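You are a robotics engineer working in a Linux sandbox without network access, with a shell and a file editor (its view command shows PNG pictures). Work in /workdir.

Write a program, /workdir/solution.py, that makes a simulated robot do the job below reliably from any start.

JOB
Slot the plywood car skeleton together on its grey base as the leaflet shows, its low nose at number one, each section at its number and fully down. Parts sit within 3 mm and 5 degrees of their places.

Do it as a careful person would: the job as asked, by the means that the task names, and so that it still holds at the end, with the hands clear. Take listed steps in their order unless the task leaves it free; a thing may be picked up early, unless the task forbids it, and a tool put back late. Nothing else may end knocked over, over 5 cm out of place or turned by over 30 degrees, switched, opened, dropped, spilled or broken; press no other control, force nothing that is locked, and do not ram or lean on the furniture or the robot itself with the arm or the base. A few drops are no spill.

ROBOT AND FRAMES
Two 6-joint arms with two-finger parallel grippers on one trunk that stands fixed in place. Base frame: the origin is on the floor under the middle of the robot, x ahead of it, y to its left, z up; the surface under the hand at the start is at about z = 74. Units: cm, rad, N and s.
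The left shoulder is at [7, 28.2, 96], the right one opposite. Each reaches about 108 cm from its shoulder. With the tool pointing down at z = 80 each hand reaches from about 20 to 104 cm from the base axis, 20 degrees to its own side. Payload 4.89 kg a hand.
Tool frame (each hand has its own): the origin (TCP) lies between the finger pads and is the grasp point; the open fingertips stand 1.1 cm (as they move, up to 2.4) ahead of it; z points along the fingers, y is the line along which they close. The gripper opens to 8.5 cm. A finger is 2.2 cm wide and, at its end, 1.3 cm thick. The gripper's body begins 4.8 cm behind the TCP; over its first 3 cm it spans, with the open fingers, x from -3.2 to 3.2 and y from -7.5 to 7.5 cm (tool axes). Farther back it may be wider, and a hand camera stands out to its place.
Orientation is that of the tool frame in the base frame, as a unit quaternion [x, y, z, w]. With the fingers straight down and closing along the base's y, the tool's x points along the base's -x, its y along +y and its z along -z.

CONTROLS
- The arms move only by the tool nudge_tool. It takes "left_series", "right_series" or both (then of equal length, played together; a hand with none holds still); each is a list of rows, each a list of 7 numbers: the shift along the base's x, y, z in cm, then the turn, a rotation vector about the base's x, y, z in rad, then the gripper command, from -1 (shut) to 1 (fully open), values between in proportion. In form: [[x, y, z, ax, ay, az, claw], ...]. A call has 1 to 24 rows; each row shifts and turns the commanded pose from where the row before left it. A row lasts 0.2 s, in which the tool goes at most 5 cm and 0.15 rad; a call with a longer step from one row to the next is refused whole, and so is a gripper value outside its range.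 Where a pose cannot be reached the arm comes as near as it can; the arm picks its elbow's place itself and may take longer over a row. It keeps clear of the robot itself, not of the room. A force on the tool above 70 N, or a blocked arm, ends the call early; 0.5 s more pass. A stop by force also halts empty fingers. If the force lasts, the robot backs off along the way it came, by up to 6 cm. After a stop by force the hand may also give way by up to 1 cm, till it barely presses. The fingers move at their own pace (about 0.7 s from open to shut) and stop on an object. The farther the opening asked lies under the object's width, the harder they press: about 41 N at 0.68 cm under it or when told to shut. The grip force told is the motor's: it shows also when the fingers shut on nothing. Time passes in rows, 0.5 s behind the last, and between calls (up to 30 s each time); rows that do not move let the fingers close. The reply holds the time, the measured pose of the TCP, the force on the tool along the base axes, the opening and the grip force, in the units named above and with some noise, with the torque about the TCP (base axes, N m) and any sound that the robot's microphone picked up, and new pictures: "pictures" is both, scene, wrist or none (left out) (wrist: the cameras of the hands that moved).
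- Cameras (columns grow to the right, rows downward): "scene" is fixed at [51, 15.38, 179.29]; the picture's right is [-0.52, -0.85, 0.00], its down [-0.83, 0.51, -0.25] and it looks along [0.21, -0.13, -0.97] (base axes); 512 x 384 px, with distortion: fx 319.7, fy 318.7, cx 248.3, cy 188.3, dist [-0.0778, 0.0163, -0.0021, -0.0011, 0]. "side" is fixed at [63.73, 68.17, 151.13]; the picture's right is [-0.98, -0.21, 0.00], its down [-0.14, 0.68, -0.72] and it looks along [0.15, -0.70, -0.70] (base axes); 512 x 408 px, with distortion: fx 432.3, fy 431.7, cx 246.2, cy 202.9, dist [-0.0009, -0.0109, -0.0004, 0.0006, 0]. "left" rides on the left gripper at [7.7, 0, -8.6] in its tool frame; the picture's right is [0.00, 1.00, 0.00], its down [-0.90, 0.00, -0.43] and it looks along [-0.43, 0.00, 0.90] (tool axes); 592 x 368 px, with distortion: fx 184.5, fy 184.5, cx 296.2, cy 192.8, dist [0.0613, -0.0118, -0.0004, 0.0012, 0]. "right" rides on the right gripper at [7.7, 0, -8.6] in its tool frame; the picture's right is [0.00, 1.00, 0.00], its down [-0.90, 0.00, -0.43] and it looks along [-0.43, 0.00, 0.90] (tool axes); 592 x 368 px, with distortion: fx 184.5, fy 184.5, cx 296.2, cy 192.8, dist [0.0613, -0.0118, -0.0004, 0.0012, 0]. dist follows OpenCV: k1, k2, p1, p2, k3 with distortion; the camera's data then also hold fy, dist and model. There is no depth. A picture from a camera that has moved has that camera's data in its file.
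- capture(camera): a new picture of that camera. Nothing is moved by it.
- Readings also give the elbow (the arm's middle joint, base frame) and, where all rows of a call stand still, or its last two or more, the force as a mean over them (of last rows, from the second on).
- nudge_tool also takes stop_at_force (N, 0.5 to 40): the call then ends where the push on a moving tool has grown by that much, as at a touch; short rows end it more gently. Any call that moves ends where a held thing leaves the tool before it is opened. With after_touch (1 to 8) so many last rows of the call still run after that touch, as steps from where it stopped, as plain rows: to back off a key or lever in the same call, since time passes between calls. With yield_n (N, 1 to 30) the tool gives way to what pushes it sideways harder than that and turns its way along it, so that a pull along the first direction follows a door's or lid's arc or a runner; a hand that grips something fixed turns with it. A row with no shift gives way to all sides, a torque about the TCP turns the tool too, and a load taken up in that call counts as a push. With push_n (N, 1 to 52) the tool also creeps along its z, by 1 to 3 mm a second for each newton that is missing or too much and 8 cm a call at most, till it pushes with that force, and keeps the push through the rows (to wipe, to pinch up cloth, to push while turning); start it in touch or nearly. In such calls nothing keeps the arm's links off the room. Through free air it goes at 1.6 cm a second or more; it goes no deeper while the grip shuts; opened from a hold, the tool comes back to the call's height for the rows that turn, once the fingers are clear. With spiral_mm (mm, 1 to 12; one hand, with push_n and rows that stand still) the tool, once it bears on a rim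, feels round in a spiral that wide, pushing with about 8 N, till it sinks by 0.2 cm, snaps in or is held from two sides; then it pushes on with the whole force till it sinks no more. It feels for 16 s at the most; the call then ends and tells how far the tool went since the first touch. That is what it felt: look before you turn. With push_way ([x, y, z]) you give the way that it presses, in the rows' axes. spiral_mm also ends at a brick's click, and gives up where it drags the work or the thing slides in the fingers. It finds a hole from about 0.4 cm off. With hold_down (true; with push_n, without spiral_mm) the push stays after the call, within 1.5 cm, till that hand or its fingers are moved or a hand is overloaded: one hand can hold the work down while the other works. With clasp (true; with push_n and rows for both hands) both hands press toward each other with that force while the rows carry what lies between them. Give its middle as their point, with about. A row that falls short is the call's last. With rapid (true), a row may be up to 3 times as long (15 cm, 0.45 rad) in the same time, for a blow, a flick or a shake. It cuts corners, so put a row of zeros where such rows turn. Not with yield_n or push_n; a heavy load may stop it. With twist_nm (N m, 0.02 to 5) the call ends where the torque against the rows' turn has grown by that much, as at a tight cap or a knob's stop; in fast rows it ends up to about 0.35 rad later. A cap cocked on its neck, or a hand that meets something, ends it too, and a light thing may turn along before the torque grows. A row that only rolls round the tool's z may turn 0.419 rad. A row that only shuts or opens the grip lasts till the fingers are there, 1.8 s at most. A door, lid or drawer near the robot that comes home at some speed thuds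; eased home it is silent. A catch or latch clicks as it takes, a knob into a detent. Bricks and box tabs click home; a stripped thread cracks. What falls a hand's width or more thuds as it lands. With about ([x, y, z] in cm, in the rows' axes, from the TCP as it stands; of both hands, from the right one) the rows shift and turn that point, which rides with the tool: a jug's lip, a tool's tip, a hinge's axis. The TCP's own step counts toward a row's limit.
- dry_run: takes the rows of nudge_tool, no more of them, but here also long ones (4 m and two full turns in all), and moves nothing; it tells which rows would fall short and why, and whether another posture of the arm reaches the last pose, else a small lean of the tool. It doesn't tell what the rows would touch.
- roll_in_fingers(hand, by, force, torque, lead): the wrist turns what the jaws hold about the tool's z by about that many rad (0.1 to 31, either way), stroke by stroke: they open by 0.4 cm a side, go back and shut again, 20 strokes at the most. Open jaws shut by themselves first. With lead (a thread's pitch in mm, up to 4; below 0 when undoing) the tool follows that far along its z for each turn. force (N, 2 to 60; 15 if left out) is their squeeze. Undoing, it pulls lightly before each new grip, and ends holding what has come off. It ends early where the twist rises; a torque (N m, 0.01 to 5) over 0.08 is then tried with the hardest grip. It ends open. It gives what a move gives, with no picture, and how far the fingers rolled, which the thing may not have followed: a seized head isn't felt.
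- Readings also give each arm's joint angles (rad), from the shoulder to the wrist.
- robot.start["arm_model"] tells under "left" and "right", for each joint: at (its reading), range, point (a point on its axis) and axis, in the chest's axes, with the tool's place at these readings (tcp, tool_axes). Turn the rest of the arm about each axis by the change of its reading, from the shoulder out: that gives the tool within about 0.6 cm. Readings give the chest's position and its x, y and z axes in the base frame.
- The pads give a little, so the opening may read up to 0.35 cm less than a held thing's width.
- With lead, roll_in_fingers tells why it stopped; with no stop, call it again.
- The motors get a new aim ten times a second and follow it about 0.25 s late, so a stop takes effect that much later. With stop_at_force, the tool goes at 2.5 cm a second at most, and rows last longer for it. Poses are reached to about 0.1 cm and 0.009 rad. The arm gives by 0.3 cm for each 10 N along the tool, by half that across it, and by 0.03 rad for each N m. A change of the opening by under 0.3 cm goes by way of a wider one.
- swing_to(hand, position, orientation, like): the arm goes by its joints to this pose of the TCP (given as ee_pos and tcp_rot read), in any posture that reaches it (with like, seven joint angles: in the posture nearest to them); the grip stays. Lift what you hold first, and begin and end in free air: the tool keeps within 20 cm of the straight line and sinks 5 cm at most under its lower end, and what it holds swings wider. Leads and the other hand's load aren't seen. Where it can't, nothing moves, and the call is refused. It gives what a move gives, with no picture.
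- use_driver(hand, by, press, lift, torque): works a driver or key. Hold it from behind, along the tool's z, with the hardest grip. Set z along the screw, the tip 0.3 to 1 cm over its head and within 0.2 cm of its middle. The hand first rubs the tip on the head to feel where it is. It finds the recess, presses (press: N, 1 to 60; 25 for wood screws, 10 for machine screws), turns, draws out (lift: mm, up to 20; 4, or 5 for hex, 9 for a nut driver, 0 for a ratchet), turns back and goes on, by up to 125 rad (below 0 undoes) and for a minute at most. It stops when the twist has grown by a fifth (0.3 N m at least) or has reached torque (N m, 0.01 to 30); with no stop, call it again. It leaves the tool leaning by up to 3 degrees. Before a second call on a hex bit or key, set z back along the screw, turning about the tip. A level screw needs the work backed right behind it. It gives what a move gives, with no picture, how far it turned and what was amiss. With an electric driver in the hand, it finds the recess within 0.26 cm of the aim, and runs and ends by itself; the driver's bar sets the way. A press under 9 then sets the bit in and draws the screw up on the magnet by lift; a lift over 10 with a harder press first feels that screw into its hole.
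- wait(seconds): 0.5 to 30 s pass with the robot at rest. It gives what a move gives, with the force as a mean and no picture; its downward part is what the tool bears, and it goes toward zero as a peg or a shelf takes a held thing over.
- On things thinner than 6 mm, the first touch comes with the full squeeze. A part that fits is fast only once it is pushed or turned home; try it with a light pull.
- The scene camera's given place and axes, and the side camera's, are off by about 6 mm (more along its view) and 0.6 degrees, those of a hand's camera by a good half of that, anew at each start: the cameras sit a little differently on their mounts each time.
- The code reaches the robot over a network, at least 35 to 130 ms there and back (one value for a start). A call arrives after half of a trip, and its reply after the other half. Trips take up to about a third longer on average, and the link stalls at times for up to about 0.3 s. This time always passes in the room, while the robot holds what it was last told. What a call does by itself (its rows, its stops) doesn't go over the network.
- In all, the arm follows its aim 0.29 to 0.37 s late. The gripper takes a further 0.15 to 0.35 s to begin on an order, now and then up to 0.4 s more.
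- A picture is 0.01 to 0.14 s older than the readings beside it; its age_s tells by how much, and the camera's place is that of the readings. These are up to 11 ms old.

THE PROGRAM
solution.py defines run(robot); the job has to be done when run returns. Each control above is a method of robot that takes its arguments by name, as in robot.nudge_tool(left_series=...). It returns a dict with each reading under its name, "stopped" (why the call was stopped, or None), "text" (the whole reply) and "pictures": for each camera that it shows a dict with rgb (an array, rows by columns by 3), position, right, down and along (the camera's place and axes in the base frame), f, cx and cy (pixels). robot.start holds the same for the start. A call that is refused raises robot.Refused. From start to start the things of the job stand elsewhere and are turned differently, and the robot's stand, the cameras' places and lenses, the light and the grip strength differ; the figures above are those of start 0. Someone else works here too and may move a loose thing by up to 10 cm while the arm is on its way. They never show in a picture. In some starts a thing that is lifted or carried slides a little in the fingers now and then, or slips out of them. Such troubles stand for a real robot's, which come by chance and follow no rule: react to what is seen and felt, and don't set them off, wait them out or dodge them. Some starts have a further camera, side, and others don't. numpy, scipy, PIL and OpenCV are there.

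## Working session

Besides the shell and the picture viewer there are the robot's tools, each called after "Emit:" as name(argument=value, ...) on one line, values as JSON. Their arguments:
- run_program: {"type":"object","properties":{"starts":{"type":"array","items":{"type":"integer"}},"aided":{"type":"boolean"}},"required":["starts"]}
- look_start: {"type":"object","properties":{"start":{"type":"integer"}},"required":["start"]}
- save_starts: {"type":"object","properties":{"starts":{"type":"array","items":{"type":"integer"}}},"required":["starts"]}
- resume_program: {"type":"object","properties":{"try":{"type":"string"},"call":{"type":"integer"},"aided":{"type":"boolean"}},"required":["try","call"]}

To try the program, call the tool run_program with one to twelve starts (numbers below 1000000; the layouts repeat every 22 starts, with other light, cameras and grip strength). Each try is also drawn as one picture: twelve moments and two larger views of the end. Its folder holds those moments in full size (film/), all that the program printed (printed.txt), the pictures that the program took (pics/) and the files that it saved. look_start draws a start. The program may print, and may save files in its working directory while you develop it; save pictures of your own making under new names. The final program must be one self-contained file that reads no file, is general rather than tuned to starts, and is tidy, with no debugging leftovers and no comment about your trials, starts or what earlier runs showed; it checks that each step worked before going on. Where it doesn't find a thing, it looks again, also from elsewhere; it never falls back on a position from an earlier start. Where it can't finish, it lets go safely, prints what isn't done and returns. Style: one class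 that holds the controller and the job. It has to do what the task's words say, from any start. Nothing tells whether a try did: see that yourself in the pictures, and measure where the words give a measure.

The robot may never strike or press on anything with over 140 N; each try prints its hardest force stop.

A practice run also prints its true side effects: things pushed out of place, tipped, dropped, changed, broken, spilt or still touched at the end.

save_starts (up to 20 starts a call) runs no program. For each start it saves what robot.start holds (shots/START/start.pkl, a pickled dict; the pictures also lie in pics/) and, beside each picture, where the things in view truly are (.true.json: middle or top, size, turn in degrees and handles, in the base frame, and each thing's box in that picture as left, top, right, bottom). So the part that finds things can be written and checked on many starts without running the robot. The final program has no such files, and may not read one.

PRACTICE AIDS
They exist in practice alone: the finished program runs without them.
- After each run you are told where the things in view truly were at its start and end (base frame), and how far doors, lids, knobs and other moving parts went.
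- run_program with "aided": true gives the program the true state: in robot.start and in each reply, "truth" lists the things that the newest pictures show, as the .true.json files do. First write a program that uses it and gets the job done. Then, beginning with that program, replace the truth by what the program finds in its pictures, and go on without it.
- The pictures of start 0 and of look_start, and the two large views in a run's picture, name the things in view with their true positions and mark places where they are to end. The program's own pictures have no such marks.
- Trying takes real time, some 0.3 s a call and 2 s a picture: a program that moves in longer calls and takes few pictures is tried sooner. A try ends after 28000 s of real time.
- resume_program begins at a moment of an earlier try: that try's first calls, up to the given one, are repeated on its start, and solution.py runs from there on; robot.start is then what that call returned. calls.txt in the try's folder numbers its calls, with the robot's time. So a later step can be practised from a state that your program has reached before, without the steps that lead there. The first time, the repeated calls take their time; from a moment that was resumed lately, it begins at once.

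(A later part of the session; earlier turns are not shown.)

```bash
cd /workdir && wc -l src/*.py && grep -n "SQUEEZE" -r src/*.py
```

```text
   179 src/a_geo.py
   231 src/b_see.py
    91 src/c_kit.py
    51 src/collect.py
   136 src/d_wheel.py
   207 src/e_plate.py
   121 src/f_lost.py
   247 src/g_plan.py
   643 src/h_job.py
   102 src/z_dev.py
  2008 total
src/g_plan.py:6:STANDOFF, PASSING_STANDOFF, SQUEEZE, LETTING_GO = 2.8, 9.0, 0.8, 1.2
src/h_job.py:59:                self.set_fingers(hand, self.gapes[hand] + 2 * SQUEEZE)
src/h_job.py:192:        self.set_fingers(hand, hold.width - SQUEEZE)
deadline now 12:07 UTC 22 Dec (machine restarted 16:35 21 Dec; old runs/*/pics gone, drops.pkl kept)
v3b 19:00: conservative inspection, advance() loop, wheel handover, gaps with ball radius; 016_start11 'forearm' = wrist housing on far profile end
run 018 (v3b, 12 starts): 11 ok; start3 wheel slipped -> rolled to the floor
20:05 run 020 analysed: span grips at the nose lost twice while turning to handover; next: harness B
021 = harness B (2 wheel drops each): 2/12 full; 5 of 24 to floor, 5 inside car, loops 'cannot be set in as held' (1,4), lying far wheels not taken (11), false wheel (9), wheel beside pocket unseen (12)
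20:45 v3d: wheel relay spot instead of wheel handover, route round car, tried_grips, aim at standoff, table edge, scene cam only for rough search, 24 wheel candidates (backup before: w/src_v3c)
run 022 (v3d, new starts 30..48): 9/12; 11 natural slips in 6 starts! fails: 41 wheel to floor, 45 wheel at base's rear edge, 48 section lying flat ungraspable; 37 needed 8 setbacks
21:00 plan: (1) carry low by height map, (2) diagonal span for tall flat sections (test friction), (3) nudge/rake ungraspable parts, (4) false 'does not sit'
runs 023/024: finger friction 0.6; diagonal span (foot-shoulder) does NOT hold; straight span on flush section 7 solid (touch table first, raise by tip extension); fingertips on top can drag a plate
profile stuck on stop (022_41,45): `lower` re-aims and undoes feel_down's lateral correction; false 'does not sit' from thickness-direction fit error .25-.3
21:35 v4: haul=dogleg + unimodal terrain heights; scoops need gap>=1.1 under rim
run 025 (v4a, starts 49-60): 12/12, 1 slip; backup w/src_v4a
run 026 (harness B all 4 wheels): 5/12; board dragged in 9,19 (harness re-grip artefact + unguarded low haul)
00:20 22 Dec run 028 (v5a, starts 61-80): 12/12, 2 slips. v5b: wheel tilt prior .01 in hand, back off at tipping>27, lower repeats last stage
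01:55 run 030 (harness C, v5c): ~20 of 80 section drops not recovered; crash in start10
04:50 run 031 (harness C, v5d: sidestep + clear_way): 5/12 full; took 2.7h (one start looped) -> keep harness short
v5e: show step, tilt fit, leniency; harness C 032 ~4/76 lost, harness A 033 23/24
```

```bash
cd /workdir && sed -n 1,420p src/h_job.py
```

```text
# ------------------------------------------------------------------- the job

SAFE_LEVEL, HEADROOM = 13.8, 2.0
MOST_SETBACKS, MOST_STEPS = 12, 100
STILL = np.zeros(6)

# A lookout is the place of a hand's camera in the kit frame, with the tool's yaw and pitch.
BASE_LOOKOUTS = {hand: [((-2, 26 * side, 22), -90 * side, 40), ((-3, 11 * side, 24), -90 * side, 0), ((-8, 6 * side, 22), 0, 0),
                        ((-4, -5 * side, 23), 90 * side, 0), ((-22, 0, 18), 0, 40)] for hand, side in SIDE.items()}
CAR_LOOKOUTS = [lookout for side in (1, -1) for lookout in (
    ((-20, 9 * side, 20), 0, 35), ((6, 10 * side, 27), 0, 0), ((19, 19 * side, 23), -130 * side, 0))]
RACK_LOOKOUTS = [((7, 42, 22), -90, 15), ((-6, 29, 26), 0, 10)]
WHEEL_LOOKOUTS = [((-4, 0, 23), 0, 40), ((-8, -28, 30), 0, 5), ((6, -26, 28), 0, 20), ((8, -48, 28), 90, 20)]
SPARE_LOOKOUTS = RACK_LOOKOUTS + [((18, 22, 28), 0, 10), ((18, -8, 28), 0, 10)]
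# The yaw, elevation and pitch from which a lost plate is looked for, at first and after that.
BEARINGS = ([(-105, 55, 30), (-55, 50, 35), (0, 85, 0), (0, 48, 37), (55, 50, 35), (105, 55, 30)],
            [(-150, 68, 0), (-80, 38, 45), (80, 38, 45), (150, 68, 0)])


class SkeletonBuilder:
    """Drives both arms and builds the car. A step that goes wrong raises RuntimeError and is tried anew."""

    def __init__(self, robot):
        self.robot, self.readings = robot, robot.start
        chest = np.array(robot.start["chest position"])
        self.arms = {hand: arm_geometry(robot.start["arm_model"][hand], chest) for hand in HANDS}
        self.gapes, self.loads = dict.fromkeys(HANDS, FULL_OPENING), dict.fromkeys(HANDS)
        self.kit, self.mounts = shift(75, 0, BASE_TOP), {}
        self.profiles = [make_profile("the far side profile", 1), make_profile("the near side profile", -1)]
        self.sections = [make_section(number) for number in range(1, len(SECTIONS) + 1)]
        self.pockets = [SimpleNamespace(name=f"the {'far' if x > CAR_X else 'near'} {'front' if y > 0 else 'rear'} wheel",
                                        seat=shift(x, y, RADIUS) @ LENGTHWISE, placed=False, setbacks=[])
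                        for x, y in POCKETS]
        self.loose_wheels, self.tried_grips, self.in_doubt, self.stuck = [], [], False, False

    # moving

    def pose(self, hand):
        pose = shift(*self.readings[hand + "_ee_pos"])
        pose[:3, :3] = Rotation.from_quat(self.readings[hand + "_tcp_rot"]).as_matrix()
        return pose

    def opening(self, hand):
        return self.readings[hand + "_opening"]

    def holder(self):
        """The hand that holds something, if any."""
        return next((hand for hand in HANDS if self.loads[hand]), None)

    def shut_on_nothing(self, hand):
        return self.opening(hand) < self.gapes[hand] + 0.2

    def check_loads(self):
        for hand, load in self.loads.items():
            if load and self.shut_on_nothing(hand):
                load.pose, self.loads[hand] = self.pose(hand) @ load.held, None
                self.set_fingers(hand, self.gapes[hand] + 2 * SQUEEZE)
                raise RuntimeError("it slipped out of the fingers")

    def play(self, hand, steps, **guard):
        """Runs steps (a shift and a turn each) and tells whether they ended at a touch."""
        claw = 2 * self.gapes[hand] / FULL_OPENING - 1
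        rows = [np.append(np.round(step, 4), claw).tolist() for step in steps]
        for start in range(0, len(rows), 24):
            self.readings = self.robot.nudge_tool(**{hand + "_series": rows[start:start + 24]}, **guard)
            stopped = self.readings["stopped"]
            if stopped and "as much as was asked" not in stopped:
                self.readings = self.robot.wait(seconds=1.5)
                self.check_loads()
                raise RuntimeError(stopped)
            self.check_loads()
            if stopped:
                return True
        return False

    def follow(self, hand, poses, **guard):
        """Takes a hand through poses, and tells whether that ended at a touch."""
        return any(self.play(hand, steps_through([self.pose(hand)] + poses[start:start + 22]) + [STILL], **guard)
                   for start in range(0, len(poses), 22))

    def slide(self, hand, way, pace=1.0, **guard):
        """Shifts a hand without turning it, and tells whether that ended at a touch."""
        count = int(norm(way) / pace) + 1
        return self.play(hand, [np.append(np.divide(way, count), np.zeros(3))] * count, **guard)

    def set_fingers(self, hand, gape):
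        if gape != self.gapes[hand]:
            self.gapes[hand] = np.clip(gape, 0.0, FULL_OPENING)
            self.play(hand, [STILL])

    def raised(self, hand, pose, headroom=HEADROOM):
        """The pose lifted until an empty hand clears everything on the table, and a loaded one what lies under it."""
        arm, load = self.arms[hand], self.loads[hand]
        for _ in range(2):
            if load:
                cloud = np.r_[arm_cloud(arm, pose, self.opening(hand)), outline_cloud(load, pose @ load.held)]
                lift = headroom + max(overlap(solid, cloud) for solid in self.surroundings(load))
            else:
                cloud = arm_cloud(arm, pose, self.gapes[hand])
                lift = self.kit[2, 3] + SAFE_LEVEL - np.min(cloud[:, 2] - cloud[:, 3])
            pose = within_reach(arm, shift(z=max(lift, 0.0)) @ pose)
        return pose

    def travel(self, hand, target, gape=FULL_OPENING):
        """Takes an empty hand up, and over everything on the table to a pose at or above the target."""
        arm, start = self.arms[hand], self.pose(hand)
        top = self.raised(hand, start)
        way = climb(arm, start, start[2, 3], top[2, 3])
        if gape != self.gapes[hand]:
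            if top[2, 3] > start[2, 3] + 0.5:
                self.follow(hand, way)
            way, self.gapes[hand] = [], gape
        way += [self.raised(hand, pose) for pose in between(arm, top, self.raised(hand, target), 4.5, 0.14)]
        self.follow(hand, way)

    def haul(self, hand, goal, least=HEADROOM):
        """Carries a load gently to its goal or over it, no higher than it must; after a touch it goes on higher up."""
        for headroom in (least, least + 5):
            arm, start, held = self.arms[hand], self.pose(hand), self.loads[hand].held
            here, there = (inv(self.kit) @ (start @ held, goal))[:, 1, 3]
            course = dogleg(arm, start, held, goal, self.kit[:3, 1], max(here - max(there, RACK_FRONT), 0))
            needed = maximum_filter1d([self.raised(hand, pose, headroom)[2, 3] for pose in course], 9)
            heights = np.minimum(np.maximum.accumulate(needed), np.maximum.accumulate(needed[::-1])[::-1])
            course, heights = course[:-1:2] + course[-1:], [start[2, 3], *heights[:-1:2], heights[-1]]
            way = [step for leg in zip(course, heights, heights[1:]) for step in climb(arm, *leg)]
            if not self.follow(hand, way, stop_at_force=5):
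                return
            self.in_doubt = True
            touched = np.argmin(norm(way - self.pose(hand), axis=(1, 2)))
            self.follow(hand, [way[max(touched - 1, 0)]])
        raise RuntimeError("it met something on its way")

    def park(self, hand):
        if norm(self.pose(hand) - parked(hand)) > 1.0 and not self.loads[hand]:
            self.travel(hand, parked(hand))

    def make_room(self, hand, poses):
        """Parks the other hand unless it is well clear of the poses on its own side."""
        ends = (0, 0, 0), (0, 0, -24)
        idle = np.max(SIDE[hand] * carry(self.pose(OTHER[hand]), ends)[:, 1])
        if min(np.min(SIDE[hand] * carry(pose, ends)[:, 1]) for pose in poses) < idle + 13:
            self.park(OTHER[hand])

    def settle(self, hand, target, point, tolerance=0.07):
        """Brings the hand to a pose nearby, minding most where a point of the tool frame ends."""
        for _ in range(3):
            if norm(rotvec(target @ inv(self.pose(hand)))) < 0.011:
                break
            self.follow(hand, between(self.arms[hand], self.pose(hand), target, 1.0, 0.05))
        for _ in range(4):
            miss = carry(target, point) - carry(self.pose(hand), point)
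            if norm(miss[:2]) < tolerance and abs(miss[2]) < 0.2 + tolerance or self.slide(hand, miss, stop_at_force=5):
                break

    def lower(self, hand, target, point, stride=8.0, pace=0.5, way=UP):
        """Goes down to a pose in stages, the last against a way, until it is there or touches; returns the height left."""
        def miss(pose):
            return carry(pose, point) - carry(self.pose(hand), point)

        for left in [*np.arange(STANDOFF, -miss(target)[2] - 0.8, stride)[::-1], 0.0, 0.0]:
            stage = within_reach(self.arms[hand], shift(*left * UP + min(left, STANDOFF) * (way - UP)) @ target)
            if self.slide(hand, miss(stage), pace, stop_at_force=5) or miss(target)[2] > -0.3:
                break
            if left == STANDOFF and not self.loads[hand]:
                self.settle(hand, stage, point, 0.17)
        return -miss(target)[2]

    def feel_down(self, hand, goal, height):
        """Eases a load down to a height over its goal, giving way to what it meets; returns the height left."""
        point, way = self.loads[hand].held[:3, 3], np.zeros(3)
        for _ in range(18):
            left = carry(self.pose(hand), point)[2] - goal[2, 3] - height
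            if left < 0.06:
                break
            way[2] = -min(0.3, left)
            self.play(hand, [np.append(way, np.zeros(3)), STILL, STILL])
            force = np.array(self.readings[hand + "_mean force"])
            torque = 100 * np.array(self.readings[hand + "_ft_torque"]) - np.cross(self.pose(hand)[:3, :3] @ point, force)
            tipping = torque @ goal[:3, 1]
            way = np.clip(0.04 * np.sign(force) * np.maximum(np.abs(force) - 0.4, 0), -0.12, 0.12)
            if force[2] > 10:
                break
            if abs(tipping) > 27:
                self.slide(hand, way * (1, 1, 0) + 0.1 * np.sign(tipping) * goal[:3, 0] + 0.3 * UP)
                way = np.zeros(3)
        return carry(self.pose(hand), point)[2] - goal[2, 3] - height

    def shut_on(self, hand, thing, target, hold):
        """Shuts the fingers at a target; if they close on about the hold's width, the thing becomes the hand's load."""
        self.set_fingers(hand, hold.width - SQUEEZE)
        if not self.shut_on_nothing(hand) and self.opening(hand) < hold.gape - 0.35:
            thing.held = shift(*(inv(self.pose(hand)) @ target)[:3, 3] * (1, 0, 1)) @ inv(hold.grip)
            self.loads[hand] = thing
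        return self.loads[hand] is thing

    def lift(self, hand, target, hold):
        """Lifts what was gripped at a target till it hangs square between the pads, or lowers it again; tells which."""
        for _ in range(3):
            if self.slide(hand, STANDOFF * UP, 0.5, stop_at_force=15):
                break
            if self.opening(hand) < hold.width + 0.2:
                return True
        self.lower(hand, target, (0, 0, 0))
        return False

    def grasp(self, hand, thing, target, hold, way=UP):
        """Lowers the open fingers over a thing, shuts them on it and lifts it a little."""
        if self.lower(hand, target, (0, 0, fingertips(hold.width)), way=way) > 0.4:
            trouble = "the fingers met something on their way down"
        elif not self.shut_on(hand, thing, target, hold):
            trouble = "the fingers did not close on it"
        elif not self.lift(hand, target, hold):
            trouble = "it did not come free"
        else:
            return
        self.release(hand, hold.gape, STANDOFF * way)
        raise RuntimeError(trouble)

    def release(self, hand, gape, way):
        self.loads[hand] = None
        self.set_fingers(hand, gape)
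        self.slide(hand, way, 1.5)

    def put_back(self):
        """Sets down what a hand still holds: in a vacant holder of its own if the grip allows, else where it came from."""
        if hand := self.holder():
            load = self.loads[hand]
            if (stand := self.suitable(load, self.vacant(load))) is not None:
                load.pose, load.home = stand, inv(self.kit) @ stand
            target, point = load.pose @ inv(load.held), load.held[:3, 3]
            self.park(OTHER[hand])
            self.haul(hand, load.pose)
            self.settle(hand, self.raised(hand, target), point)
            self.lower(hand, target, point)
            self.release(hand, self.opening(hand) + LETTING_GO, STANDOFF * way_out(target))

    # looking

    def look(self, camera):
        picture = self.robot.capture(camera=camera)["pictures"][camera]
        view = make_view(camera, picture, self.opening(camera) if camera in HANDS else None)
        view.pose = view.pose @ self.mounts.get(camera, np.eye(4))
        return view

    def look_from(self, hand, lookouts):
        views = []
        for lookout in lookouts:
            self.park(OTHER[hand])
            self.travel(hand, self.kit @ tool_pose(*lookout))
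            views.append(self.look(hand))
        return views

    def look_around(self, lookouts):
        """Views from the lookouts, each taken by the hand that reaches it best."""
        def viewer(lookout):
            return max(HANDS, key=lambda hand: posture(self.arms[hand], self.kit @ tool_pose(*lookout))[0])

        hands = sorted(HANDS, key=lambda hand: -norm(self.pose(hand) - parked(hand)))
        return [view for hand in hands for view in self.look_from(hand, [each for each in lookouts if viewer(each) == hand])]

    def resting(self, without=None):
        return [plate for plate in self.profiles + self.sections if plate.resting and plate is not without]

    def screened(self, views, without=None):
        """The views, knowing what the plates at rest cover in them."""
        return [veiled(view, self.resting(without)) for view in views]

    def solids(self, without=None):
        seated = [self.kit @ pocket.seat for pocket in self.pockets if pocket.placed]
        return fixtures(self.kit) + self.resting(without) + [wheel_solid(wheel) for wheel in seated]

    def surroundings(self, without=None):
        return self.solids(without) + [wheel_solid(wheel) for wheel in self.loose_wheels]

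    def find_base(self):
        """Finds the base, and with its help how each camera truly sits; returns the views taken."""
        def overviews():
            yield self.look("scene")
            for each in HANDS:
                yield from self.look_from(each, [((-15, 10 * SIDE[each], 45), 0, 0)])

        for hand in HANDS:
            self.park(hand)
        for overview in overviews():
            score, kit = match_base(overview, self.kit, 45, range(0, 360, 5), 0.6)
            if score > 0.6:
                break
        else:
            raise RuntimeError("the base was not found")
        self.kit = kit
        left = self.look_from("left", BASE_LOOKOUTS["left"][::-1] + RACK_LOOKOUTS)
        right = self.look_from("right", BASE_LOOKOUTS["right"] + WHEEL_LOOKOUTS)
        rough = match_base(left[2], self.kit, 4, range(-4, 5), 0.2)[1]
        kit, mounts, shares = calibrate(left[:5] + right[:5], rough)
        if np.median(shares) < 0.6:
            raise RuntimeError("the base could not be measured")
        self.kit, self.mounts = kit, mounts
        return [altered(view, pose=view.pose @ mounts[view.camera]) for view in left + right]

    def follow_base(self, views):
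        """Measures the base anew, since its board slides on the table when it is pushed."""
        kit = fit_base(self.screened(views), self.kit)
        for plate in self.resting():
            if plate.placed or abs(kit[2, 3] - self.kit[2, 3]) < 0.1:
                plate.pose = kit @ inv(self.kit) @ plate.pose
        self.kit = kit

    def find_wheels(self, views):
        """Finds the seated and the loose wheels; returns how many are accounted for.

        A wheel that was seen seated counts as gone only if its pocket looks empty and a loose one too many shows clearly.
        """
        views, emptied = self.screened(views), []
        for pocket in self.pockets:
            pose, share = fit_wheel(views, self.kit @ pocket.seat, 0.6, 0.3, 0.02)
            if share > 0.43 and is_seated(pose, self.kit @ pocket.seat):
                pocket.placed = True
            elif pocket.placed:
                emptied.append((share, pocket))
        seated = [self.kit @ pocket.seat for pocket in self.pockets if pocket.placed]
        guesses = self.loose_wheels + spot_wheels(views, self.kit) + [hub for view in views for hub in spot_hubs(view, self.kit)]
        wheels, surplus = [], len(seated) - len(self.pockets)
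        for pose, share in sorted((fit_wheel(views, guess, 1.0, 0.5, 0.08) for guess in guesses), key=lambda fit: -fit[1]):
            fresh = all(norm((pose - other)[:3, 3]) > 1.2 for other in seated + wheels)
            if share > 0.52 and fresh and could_rest(inv(self.kit) @ pose):
                wheels.append(pose @ turn("y", np.degrees(np.arctan2(pose[2, 0], pose[2, 2]))))
                surplus += share > 0.7
        for _, pocket in sorted(emptied, key=first)[:max(surplus, 0)]:
            pocket.placed = False
        empty = sum(not pocket.placed for pocket in self.pockets)
        self.loose_wheels = wheels[:empty]
        return len(self.pockets) - empty + len(self.loose_wheels)

    def find_plate(self, plate):
        """Looks from all round for a plate that is not where it was thought to be; each vain search asks for less."""
        spot = np.clip(carry(inv(self.kit), plate.pose[:3, 3]), (-5, -25, 0), (24, 33, 0))
        views, leniency = [], 0.06 * min(plate.setbacks.count("it was not found"), 3)
        for bearings, enough in zip(BEARINGS, (0.72, 0.62)):
            views += self.look_around([(carry(turn("z", yaw) @ turn("y", rise), (-31, 0, 0)) + spot, yaw, pitch)
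                                       for yaw, rise, pitch in bearings])
            self.follow_base(views)
            if self.check_plate(plate, views):
                return
            score, pose = locate_plate(self.screened(views), self.kit, plate, self.resting())
            if score > enough - leniency:
                plate.pose, plate.resting = pose, True
                return
        raise RuntimeError("it was not found")

    def check_plate(self, plate, views):
        """Tells whether a plate shows at its place in the car, fully down."""
        goal = self.kit @ plate.seats[0]
        plate.placed = plate.resting = sits_at(self.screened(views, plate), plate, goal)
        plate.pose = goal if plate.placed else plate.pose
        return plate.placed

    def survey(self):
        views = self.find_base()
        holders = [[shift(x, 0, BOARD) @ turn("z", yaw) for yaw in (90, -90)] for x in PROFILE_LINES]
        holders += [[shift(x, y, BOARD) @ LENGTHWISE for x, y in SECTION_HOLDERS]] * len(self.sections)
        matches = [(*match_crest(views if plate.colour is None else views[5:7], plate, self.kit @ places), plate)
                   for plate, places in zip(self.profiles + self.sections, holders)]
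        for score, pose, plate in sorted(matches, key=first, reverse=True):
            plate.pose, plate.home = pose, inv(self.kit) @ pose
            plate.holders = [plate.home] + SPARE_HOLDERS * (plate.colour is not None)
            plate.resting = score > 0.18 and all(norm((pose - other.pose)[:3, 3]) > 2.0 for other in self.resting(plate))
        self.find_wheels(views)

    def inspect(self):
        """Checks what has been built so far, and finds the wheels that are still loose."""
        wheels_in = all(pocket.placed for pocket in self.pockets)
        views = self.look_around(CAR_LOOKOUTS + ([] if wheels_in else WHEEL_LOOKOUTS[1:]))
        self.follow_base(views)
        for profile in self.profiles:
            if profile.placed and not self.sections[0].placed:
                self.check_plate(profile, views)
        if self.find_wheels(views) < len(self.pockets):
            self.find_wheels(views + self.look_around(SPARE_LOOKOUTS + (WHEEL_LOOKOUTS[1:] if wheels_in else [])))
        self.in_doubt = False

    # plates

    def take_plate(self, plate, goals):
        """Grips a plate and lifts it; returns the goal that suits the grip, or None."""
        plan = plan_plate(self.arms, self.surroundings(plate), plate, goals, self.tried_grips)
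        plate.resting = False
        if plan is None:
            raise RuntimeError("the fingers cannot get at it")
        hand, pick = plan.hand, plate.pose @ plan.pick
        standoff = shift(*STANDOFF * way_out(pick))
        self.tried_grips.append(pick)
        self.make_room(hand, [pick, parked(OTHER[hand]) if plan.goal is None else plan.goal @ plan.grip])
        self.travel(hand, standoff @ pick, plan.gape)
        if is_upright(plate.pose):
            pose, shares = fit_standing([self.look(hand)], plate, plate.pose)
            if shares[0] < 0.5:
                raise RuntimeError("it was not where it had been")
            plate.pose, pick = pose, pose @ plan.pick
        self.settle(hand, self.raised(hand, standoff @ pick), (0, 0, fingertips(plan.width)), 0.4)
        self.grasp(hand, plate, pick, plan, way_out(pick))
        return plan.goal

    def pinches_section(self, plate):
        return plate.colour is not None and self.opening(self.holder()) < PLY_GAPE

    def suitable(self, plate, goals):
        """The goal that a plate is best set down at as it is held, or None."""
        return plan_insertion(self.arms[self.holder()], self.surroundings(plate), plate, goals, inv(plate.held))[1]

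    def vacant(self, plate):
        """The poses of a plate in those of its holders that nothing else takes up."""
        poses = [self.kit @ holder @ turn("z", yaw) for holder in plate.holders for yaw in (0, 180)]
        return [pose for pose in poses if room_cost([outline_cloud(plate, pose)], self.resting(), 0.5) == 0]

    def show_plate(self, plate):
        """Holds a plate up to the other hand's camera, to learn how it has come to sit in the fingers."""
        hand = self.holder()
        tool = self.kit @ shift(4, 10 * SIDE[hand], 24) @ DOWN
```

```bash
cd /workdir && sed -n 420,650p src/h_job.py
```

```text
        tool = self.kit @ shift(4, 10 * SIDE[hand], 24) @ DOWN
        self.park(OTHER[hand])
        self.haul(hand, tool @ plate.held, 2 * HEADROOM)
        x, y, z = carry(inv(self.kit) @ self.pose(hand) @ plate.held, plate.points).mean(0)
        self.travel(OTHER[hand], self.kit @ tool_pose((x, y - 28 * SIDE[hand], z + 5), 90 * SIDE[hand], 50))
        self.watch_plate(hand, plate, (2.0, 4.0))
        self.park(OTHER[hand])

    def hand_over(self, plate, goals):
        """Passes a plate to the other hand, which takes it so that it can be set in; returns the goal for that."""
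        giver = self.holder()
        taker = OTHER[giver]
        plan = plan_handover(self.arms, self.surroundings(plate), plate, goals, giver, self.opening(giver))
        if plan is None:
            self.put_back()
            raise RuntimeError("it cannot be set in as it is held")
        self.park(taker)
        self.haul(giver, plan.pose)
        self.travel(taker, plan.pose @ plan.grip @ shift(z=-PASSING_STANDOFF), plan.gape)
        for slack in (1.5, 0.6):
            if not self.pinches_section(plate):
                pose, shares = fit_plate([self.look(hand) for hand in HANDS], plate, self.pose(giver) @ plate.held, slack)
                plate.held = inv(self.pose(giver)) @ pose if shares.max() > 0.45 else plate.held
            target = self.pose(giver) @ plate.held @ plan.grip
            self.settle(taker, target @ shift(z=-4.0), (0, 0, fingertips(plan.width)), 0.2)
        if self.slide(taker, 4.0 * target[:3, 2], 0.5, stop_at_force=5) or not self.shut_on(taker, plate, target, plan):
            self.release(taker, plan.gape, -PASSING_STANDOFF * self.pose(taker)[:3, 2])
            raise RuntimeError("the other hand could not take it")
        self.release(giver, self.opening(giver) + LETTING_GO, -PASSING_STANDOFF * self.pose(giver)[:3, 2])
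        self.park(giver)
        return plan.goal

    def clear_way(self, plate):
        """Moves the waiting section that is nearest to a plate into one of the side profiles' empty holders."""
        rim, self.stuck = carry(plate.pose, plate.points), False
        distance, section = min([(cdist(rim, carry(each.pose, each.points)).min(), each) for each in self.sections
                                 if not (each.placed or each is plate or each.holders is SPARE_HOLDERS)], key=first, default=(FAR, None))
        if distance < 7:
            section.holders, section.resting = SPARE_HOLDERS, False
            self.find_plate(section)
            spares = self.vacant(section)
            if self.take_plate(section, spares) is None:
                self.hand_over(section, spares)
            self.put_back()
            section.resting, plate.resting = True, False

    def watch_plate(self, hand, plate, searches):
        """Measures with the other hand's camera how a plate sits in a hand."""
        view = self.look(OTHER[hand])
        for search in searches:
            pose, shares = fit_facing(view, plate, self.pose(hand) @ plate.held, search)
            if shares[0] > 0.45:
                plate.held = inv(self.pose(hand)) @ pose
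                return
        raise RuntimeError("it could not be seen in the hand")

    def insert(self, plate, goal):
        """Carries a plate over its goal, eases it down into its forks or slots and lets go of it."""
        hand, seat = self.holder(), inv(self.kit) @ goal
        x, y, z = seat[:3, 3]
        if plate.colour is None:
            aside = min(SIDE[hand] * inv(plate.held)[0, 3], 0.0)
            lookout, mouth = ((x - 27, SIDE[hand] * aside, 20), 0, 50), FORK_HEIGHT
        else:
            lookout = (x, y - 28 * SIDE[hand], 20), 90 * SIDE[hand], 50
            mouth = np.interp(y - 0.55 * np.sign(y + 1), self.profiles[0].xs, self.profiles[0].tops) - z
        self.haul(hand, goal, HEADROOM + 2 * bool(plate.setbacks))
        self.travel(OTHER[hand], self.kit @ tool_pose(*lookout))
        if self.in_doubt:
            self.follow_base([self.look(OTHER[hand])])
        goal = self.kit @ seat
        entry = shift(z=mouth + 0.5) @ goal
        self.watch_plate(hand, plate, (2.0, 4.0))
        self.settle(hand, self.raised(hand, goal @ inv(plate.held)), plate.held[:3, 3], 0.4)
        if self.lower(hand, entry @ inv(plate.held), plate.held[:3, 3]) > 0.4:
            raise RuntimeError("it met something on its way down")
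        self.watch_plate(hand, plate, (0.8,))
        self.settle(hand, entry @ inv(plate.held), plate.held[:3, 3])
        if plate.colour is None:
            if self.feel_down(hand, goal, 1.2) > 0.2:
                raise RuntimeError("it did not pass the stops")
            plate.held = inv(self.pose(hand)) @ shift(z=carry(self.pose(hand), plate.held[:3, 3])[2] - goal[2, 3]) @ goal
        for _ in range(3):
            left = self.lower(hand, goal @ inv(plate.held), plate.held[:3, 3], 3.0, 0.4)
            if left < 0.2 or plate.colour is None or self.feel_down(hand, goal, max(left - 1.0, 0.0)) > 0.3:
                break
        if left > 1.8:
            raise RuntimeError("it did not go down")
        plate.pose = goal
        self.release(hand, PLY_GAPE, 3.0 * UP)

    def place_plate(self, plate):
        goals, standing = list(self.kit @ plate.seats), plate.resting and is_upright(plate.pose)
        goal = self.suitable(plate, goals) if self.holder() else self.take_plate(plate, goals)
        if not standing and self.pinches_section(plate):
            self.show_plate(plate)
            goal = self.suitable(plate, goals)
        self.insert(plate, self.hand_over(plate, goals) if goal is None else goal)
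        if not self.check_plate(plate, [self.look(hand) for hand in HANDS]):
            raise RuntimeError("it does not sit in its place")

    # wheels

    def sight_wheel(self, hand, wheel, slack):
        pose, share = fit_wheel(self.screened([self.look(hand)]), wheel, slack, 0.03, 0.01)
        if share < 0.5:
            raise RuntimeError("it was not where it had been")
        return pose

    def take_wheel(self, seats):
        leaflet, *solids = self.solids()
        plan = (plan_wheel(self.arms, [leaflet] + solids, self.loose_wheels, seats, self.tried_grips)
                or plan_wheel(self.arms, solids, self.loose_wheels, seats, self.tried_grips))
        if plan is None:
            raise RuntimeError("no wheel was found within reach")
        hand, grip, hub = plan.hand, plan.grip, inv(plan.grip)[:3, 3]
        self.tried_grips.append(plan.frame @ grip)
        self.make_room(hand, [frame @ grip for frame in (plan.frame, *seats)])
        self.travel(hand, plan.frame @ grip, plan.gape)
        wheel = self.sight_wheel(hand, plan.frame, 1.0)
        self.settle(hand, self.raised(hand, wheel @ grip), hub, 0.6)
        if self.slide(hand, carry(shift(z=5) @ wheel @ grip, hub) - carry(self.pose(hand), hub), 0.5, stop_at_force=5):
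            raise RuntimeError("the fingers met something on their way down")
        wheel = self.sight_wheel(hand, wheel, 0.6)
        self.settle(hand, shift(z=5) @ wheel @ grip, hub, 0.25)
        self.grasp(hand, SimpleNamespace(pose=wheel, points=WHEEL_RIM, holders=[]), wheel @ grip, plan)
        self.loose_wheels = [other for other in self.loose_wheels if other is not plan.wheel]

    def watch_wheel(self, hand, slack, enough):
        """Measures with its own camera how a wheel sits in a hand."""
        guess = self.pose(hand) @ self.loads[hand].held
        wheel, share = fit_wheel(self.screened([self.look(hand)]), guess, slack, slack, 0.01)
        if share > enough:
            self.loads[hand].held = inv(self.pose(hand)) @ wheel

    def place_wheel(self, pocket):
        """Carries a wheel round the car to a pocket, or to the relay if it cannot be set in as it is held."""
        seat = self.kit @ pocket.seat
        seats = seat, self.kit @ RELAY
        if self.holder():
            self.watch_wheel(self.holder(), 1.5, 0.4)
        else:
            self.take_wheel(seats)
        hand = self.holder()
        wheel = self.loads[hand]
        goal = plan_seating(self.arms[hand], self.surroundings(), seats, inv(wheel.held))[1]
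        if goal is None:
            raise RuntimeError("it cannot be set in as it is held")
        here = self.pose(hand) @ wheel.held
        beside = carry(inv(self.kit), here[:3, 3])[1] - CROSSING_Y
        if beside > 0 and (abs(goal[0, 3] - here[0, 3]) > 4 or norm(rotvec(goal @ inv(here))) > 0.4):
            self.haul(hand, shift(*-beside * self.kit[:3, 1]) @ here)
        self.haul(hand, goal)
        self.settle(hand, self.raised(hand, goal @ inv(wheel.held)), wheel.held[:3, 3], 0.3)
        if self.lower(hand, shift(z=1.2) @ goal @ inv(wheel.held), wheel.held[:3, 3], 12.0) > 0.4:
            raise RuntimeError("it met something on its way down")
        self.watch_wheel(hand, 0.6, 0.7)
        self.settle(hand, shift(z=1.2) @ goal @ inv(wheel.held), wheel.held[:3, 3], 0.1)
        if self.feel_down(hand, goal, 0.0) > 0.25:
            raise RuntimeError("it did not go down")
        self.release(hand, WHEEL_RELEASE, 4.0 * UP)
        pocket.placed = is_seated(self.sight_wheel(hand, goal, 0.6), seat)
        if not pocket.placed:
            raise RuntimeError("it does not sit in its pocket")

    # the whole

    def attempt(self, step, *arguments):
        """Runs a step; returns what went wrong in it, or None."""
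        try:
            step(*arguments)
        except (RuntimeError, np.linalg.LinAlgError, self.robot.Refused) as setback:
            self.in_doubt = True
            return str(setback)

    def persist(self, step, *arguments):
        """Runs a step until it works, a few times at the most, and tells whether it did."""
        return any(self.attempt(step, *arguments) is None for _ in range(3))

    def advance(self, stage, part):
        """Does the next thing that a part needs. The car is looked over after a setback, and between the stages."""
        load = self.loads.get(self.holder())
        if load and (len(part.setbacks) % 3 == 0 or stage is self.sections and load is not part):
            self.put_back()
        elif not load and stage is not self.pockets and not part.resting:
            self.find_plate(part)
        elif not load and self.in_doubt:
            self.inspect()
        elif not load and self.stuck and stage is self.sections:
            self.clear_way(part)
        else:
            place = self.place_wheel if stage is self.pockets else self.place_plate
            place(part)
            self.in_doubt, self.stuck = all(each.placed for each in stage), False

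    def unfinished(self):
        """The parts that are not in place, each with its stage, in the leaflet's order."""
        return [(stage, part) for stage in (self.profiles, self.pockets, self.sections) for part in stage if not part.placed]

    def assemble(self):
        for _ in range(MOST_STEPS):
            if not self.unfinished():
                return
            stage, part = self.unfinished()[0]
            if setback := self.attempt(self.advance, stage, part):
                self.stuck = setback in part.setbacks and setback.startswith("the fingers")
                part.setbacks.append(setback)
                if len(part.setbacks) == MOST_SETBACKS:
                    return

    def build(self):
        if self.persist(self.survey):
            self.assemble()
        else:
            print("The base was not found.")
        self.persist(self.put_back)
        for hand in HANDS:
            self.persist(self.park, hand)
        for _, part in self.unfinished():
            print(f"Not done: {part.name} is not in place.", *(f"Last try: {last}." for last in part.setbacks[-1:]))


def run(robot):
    SkeletonBuilder(robot).build()
```

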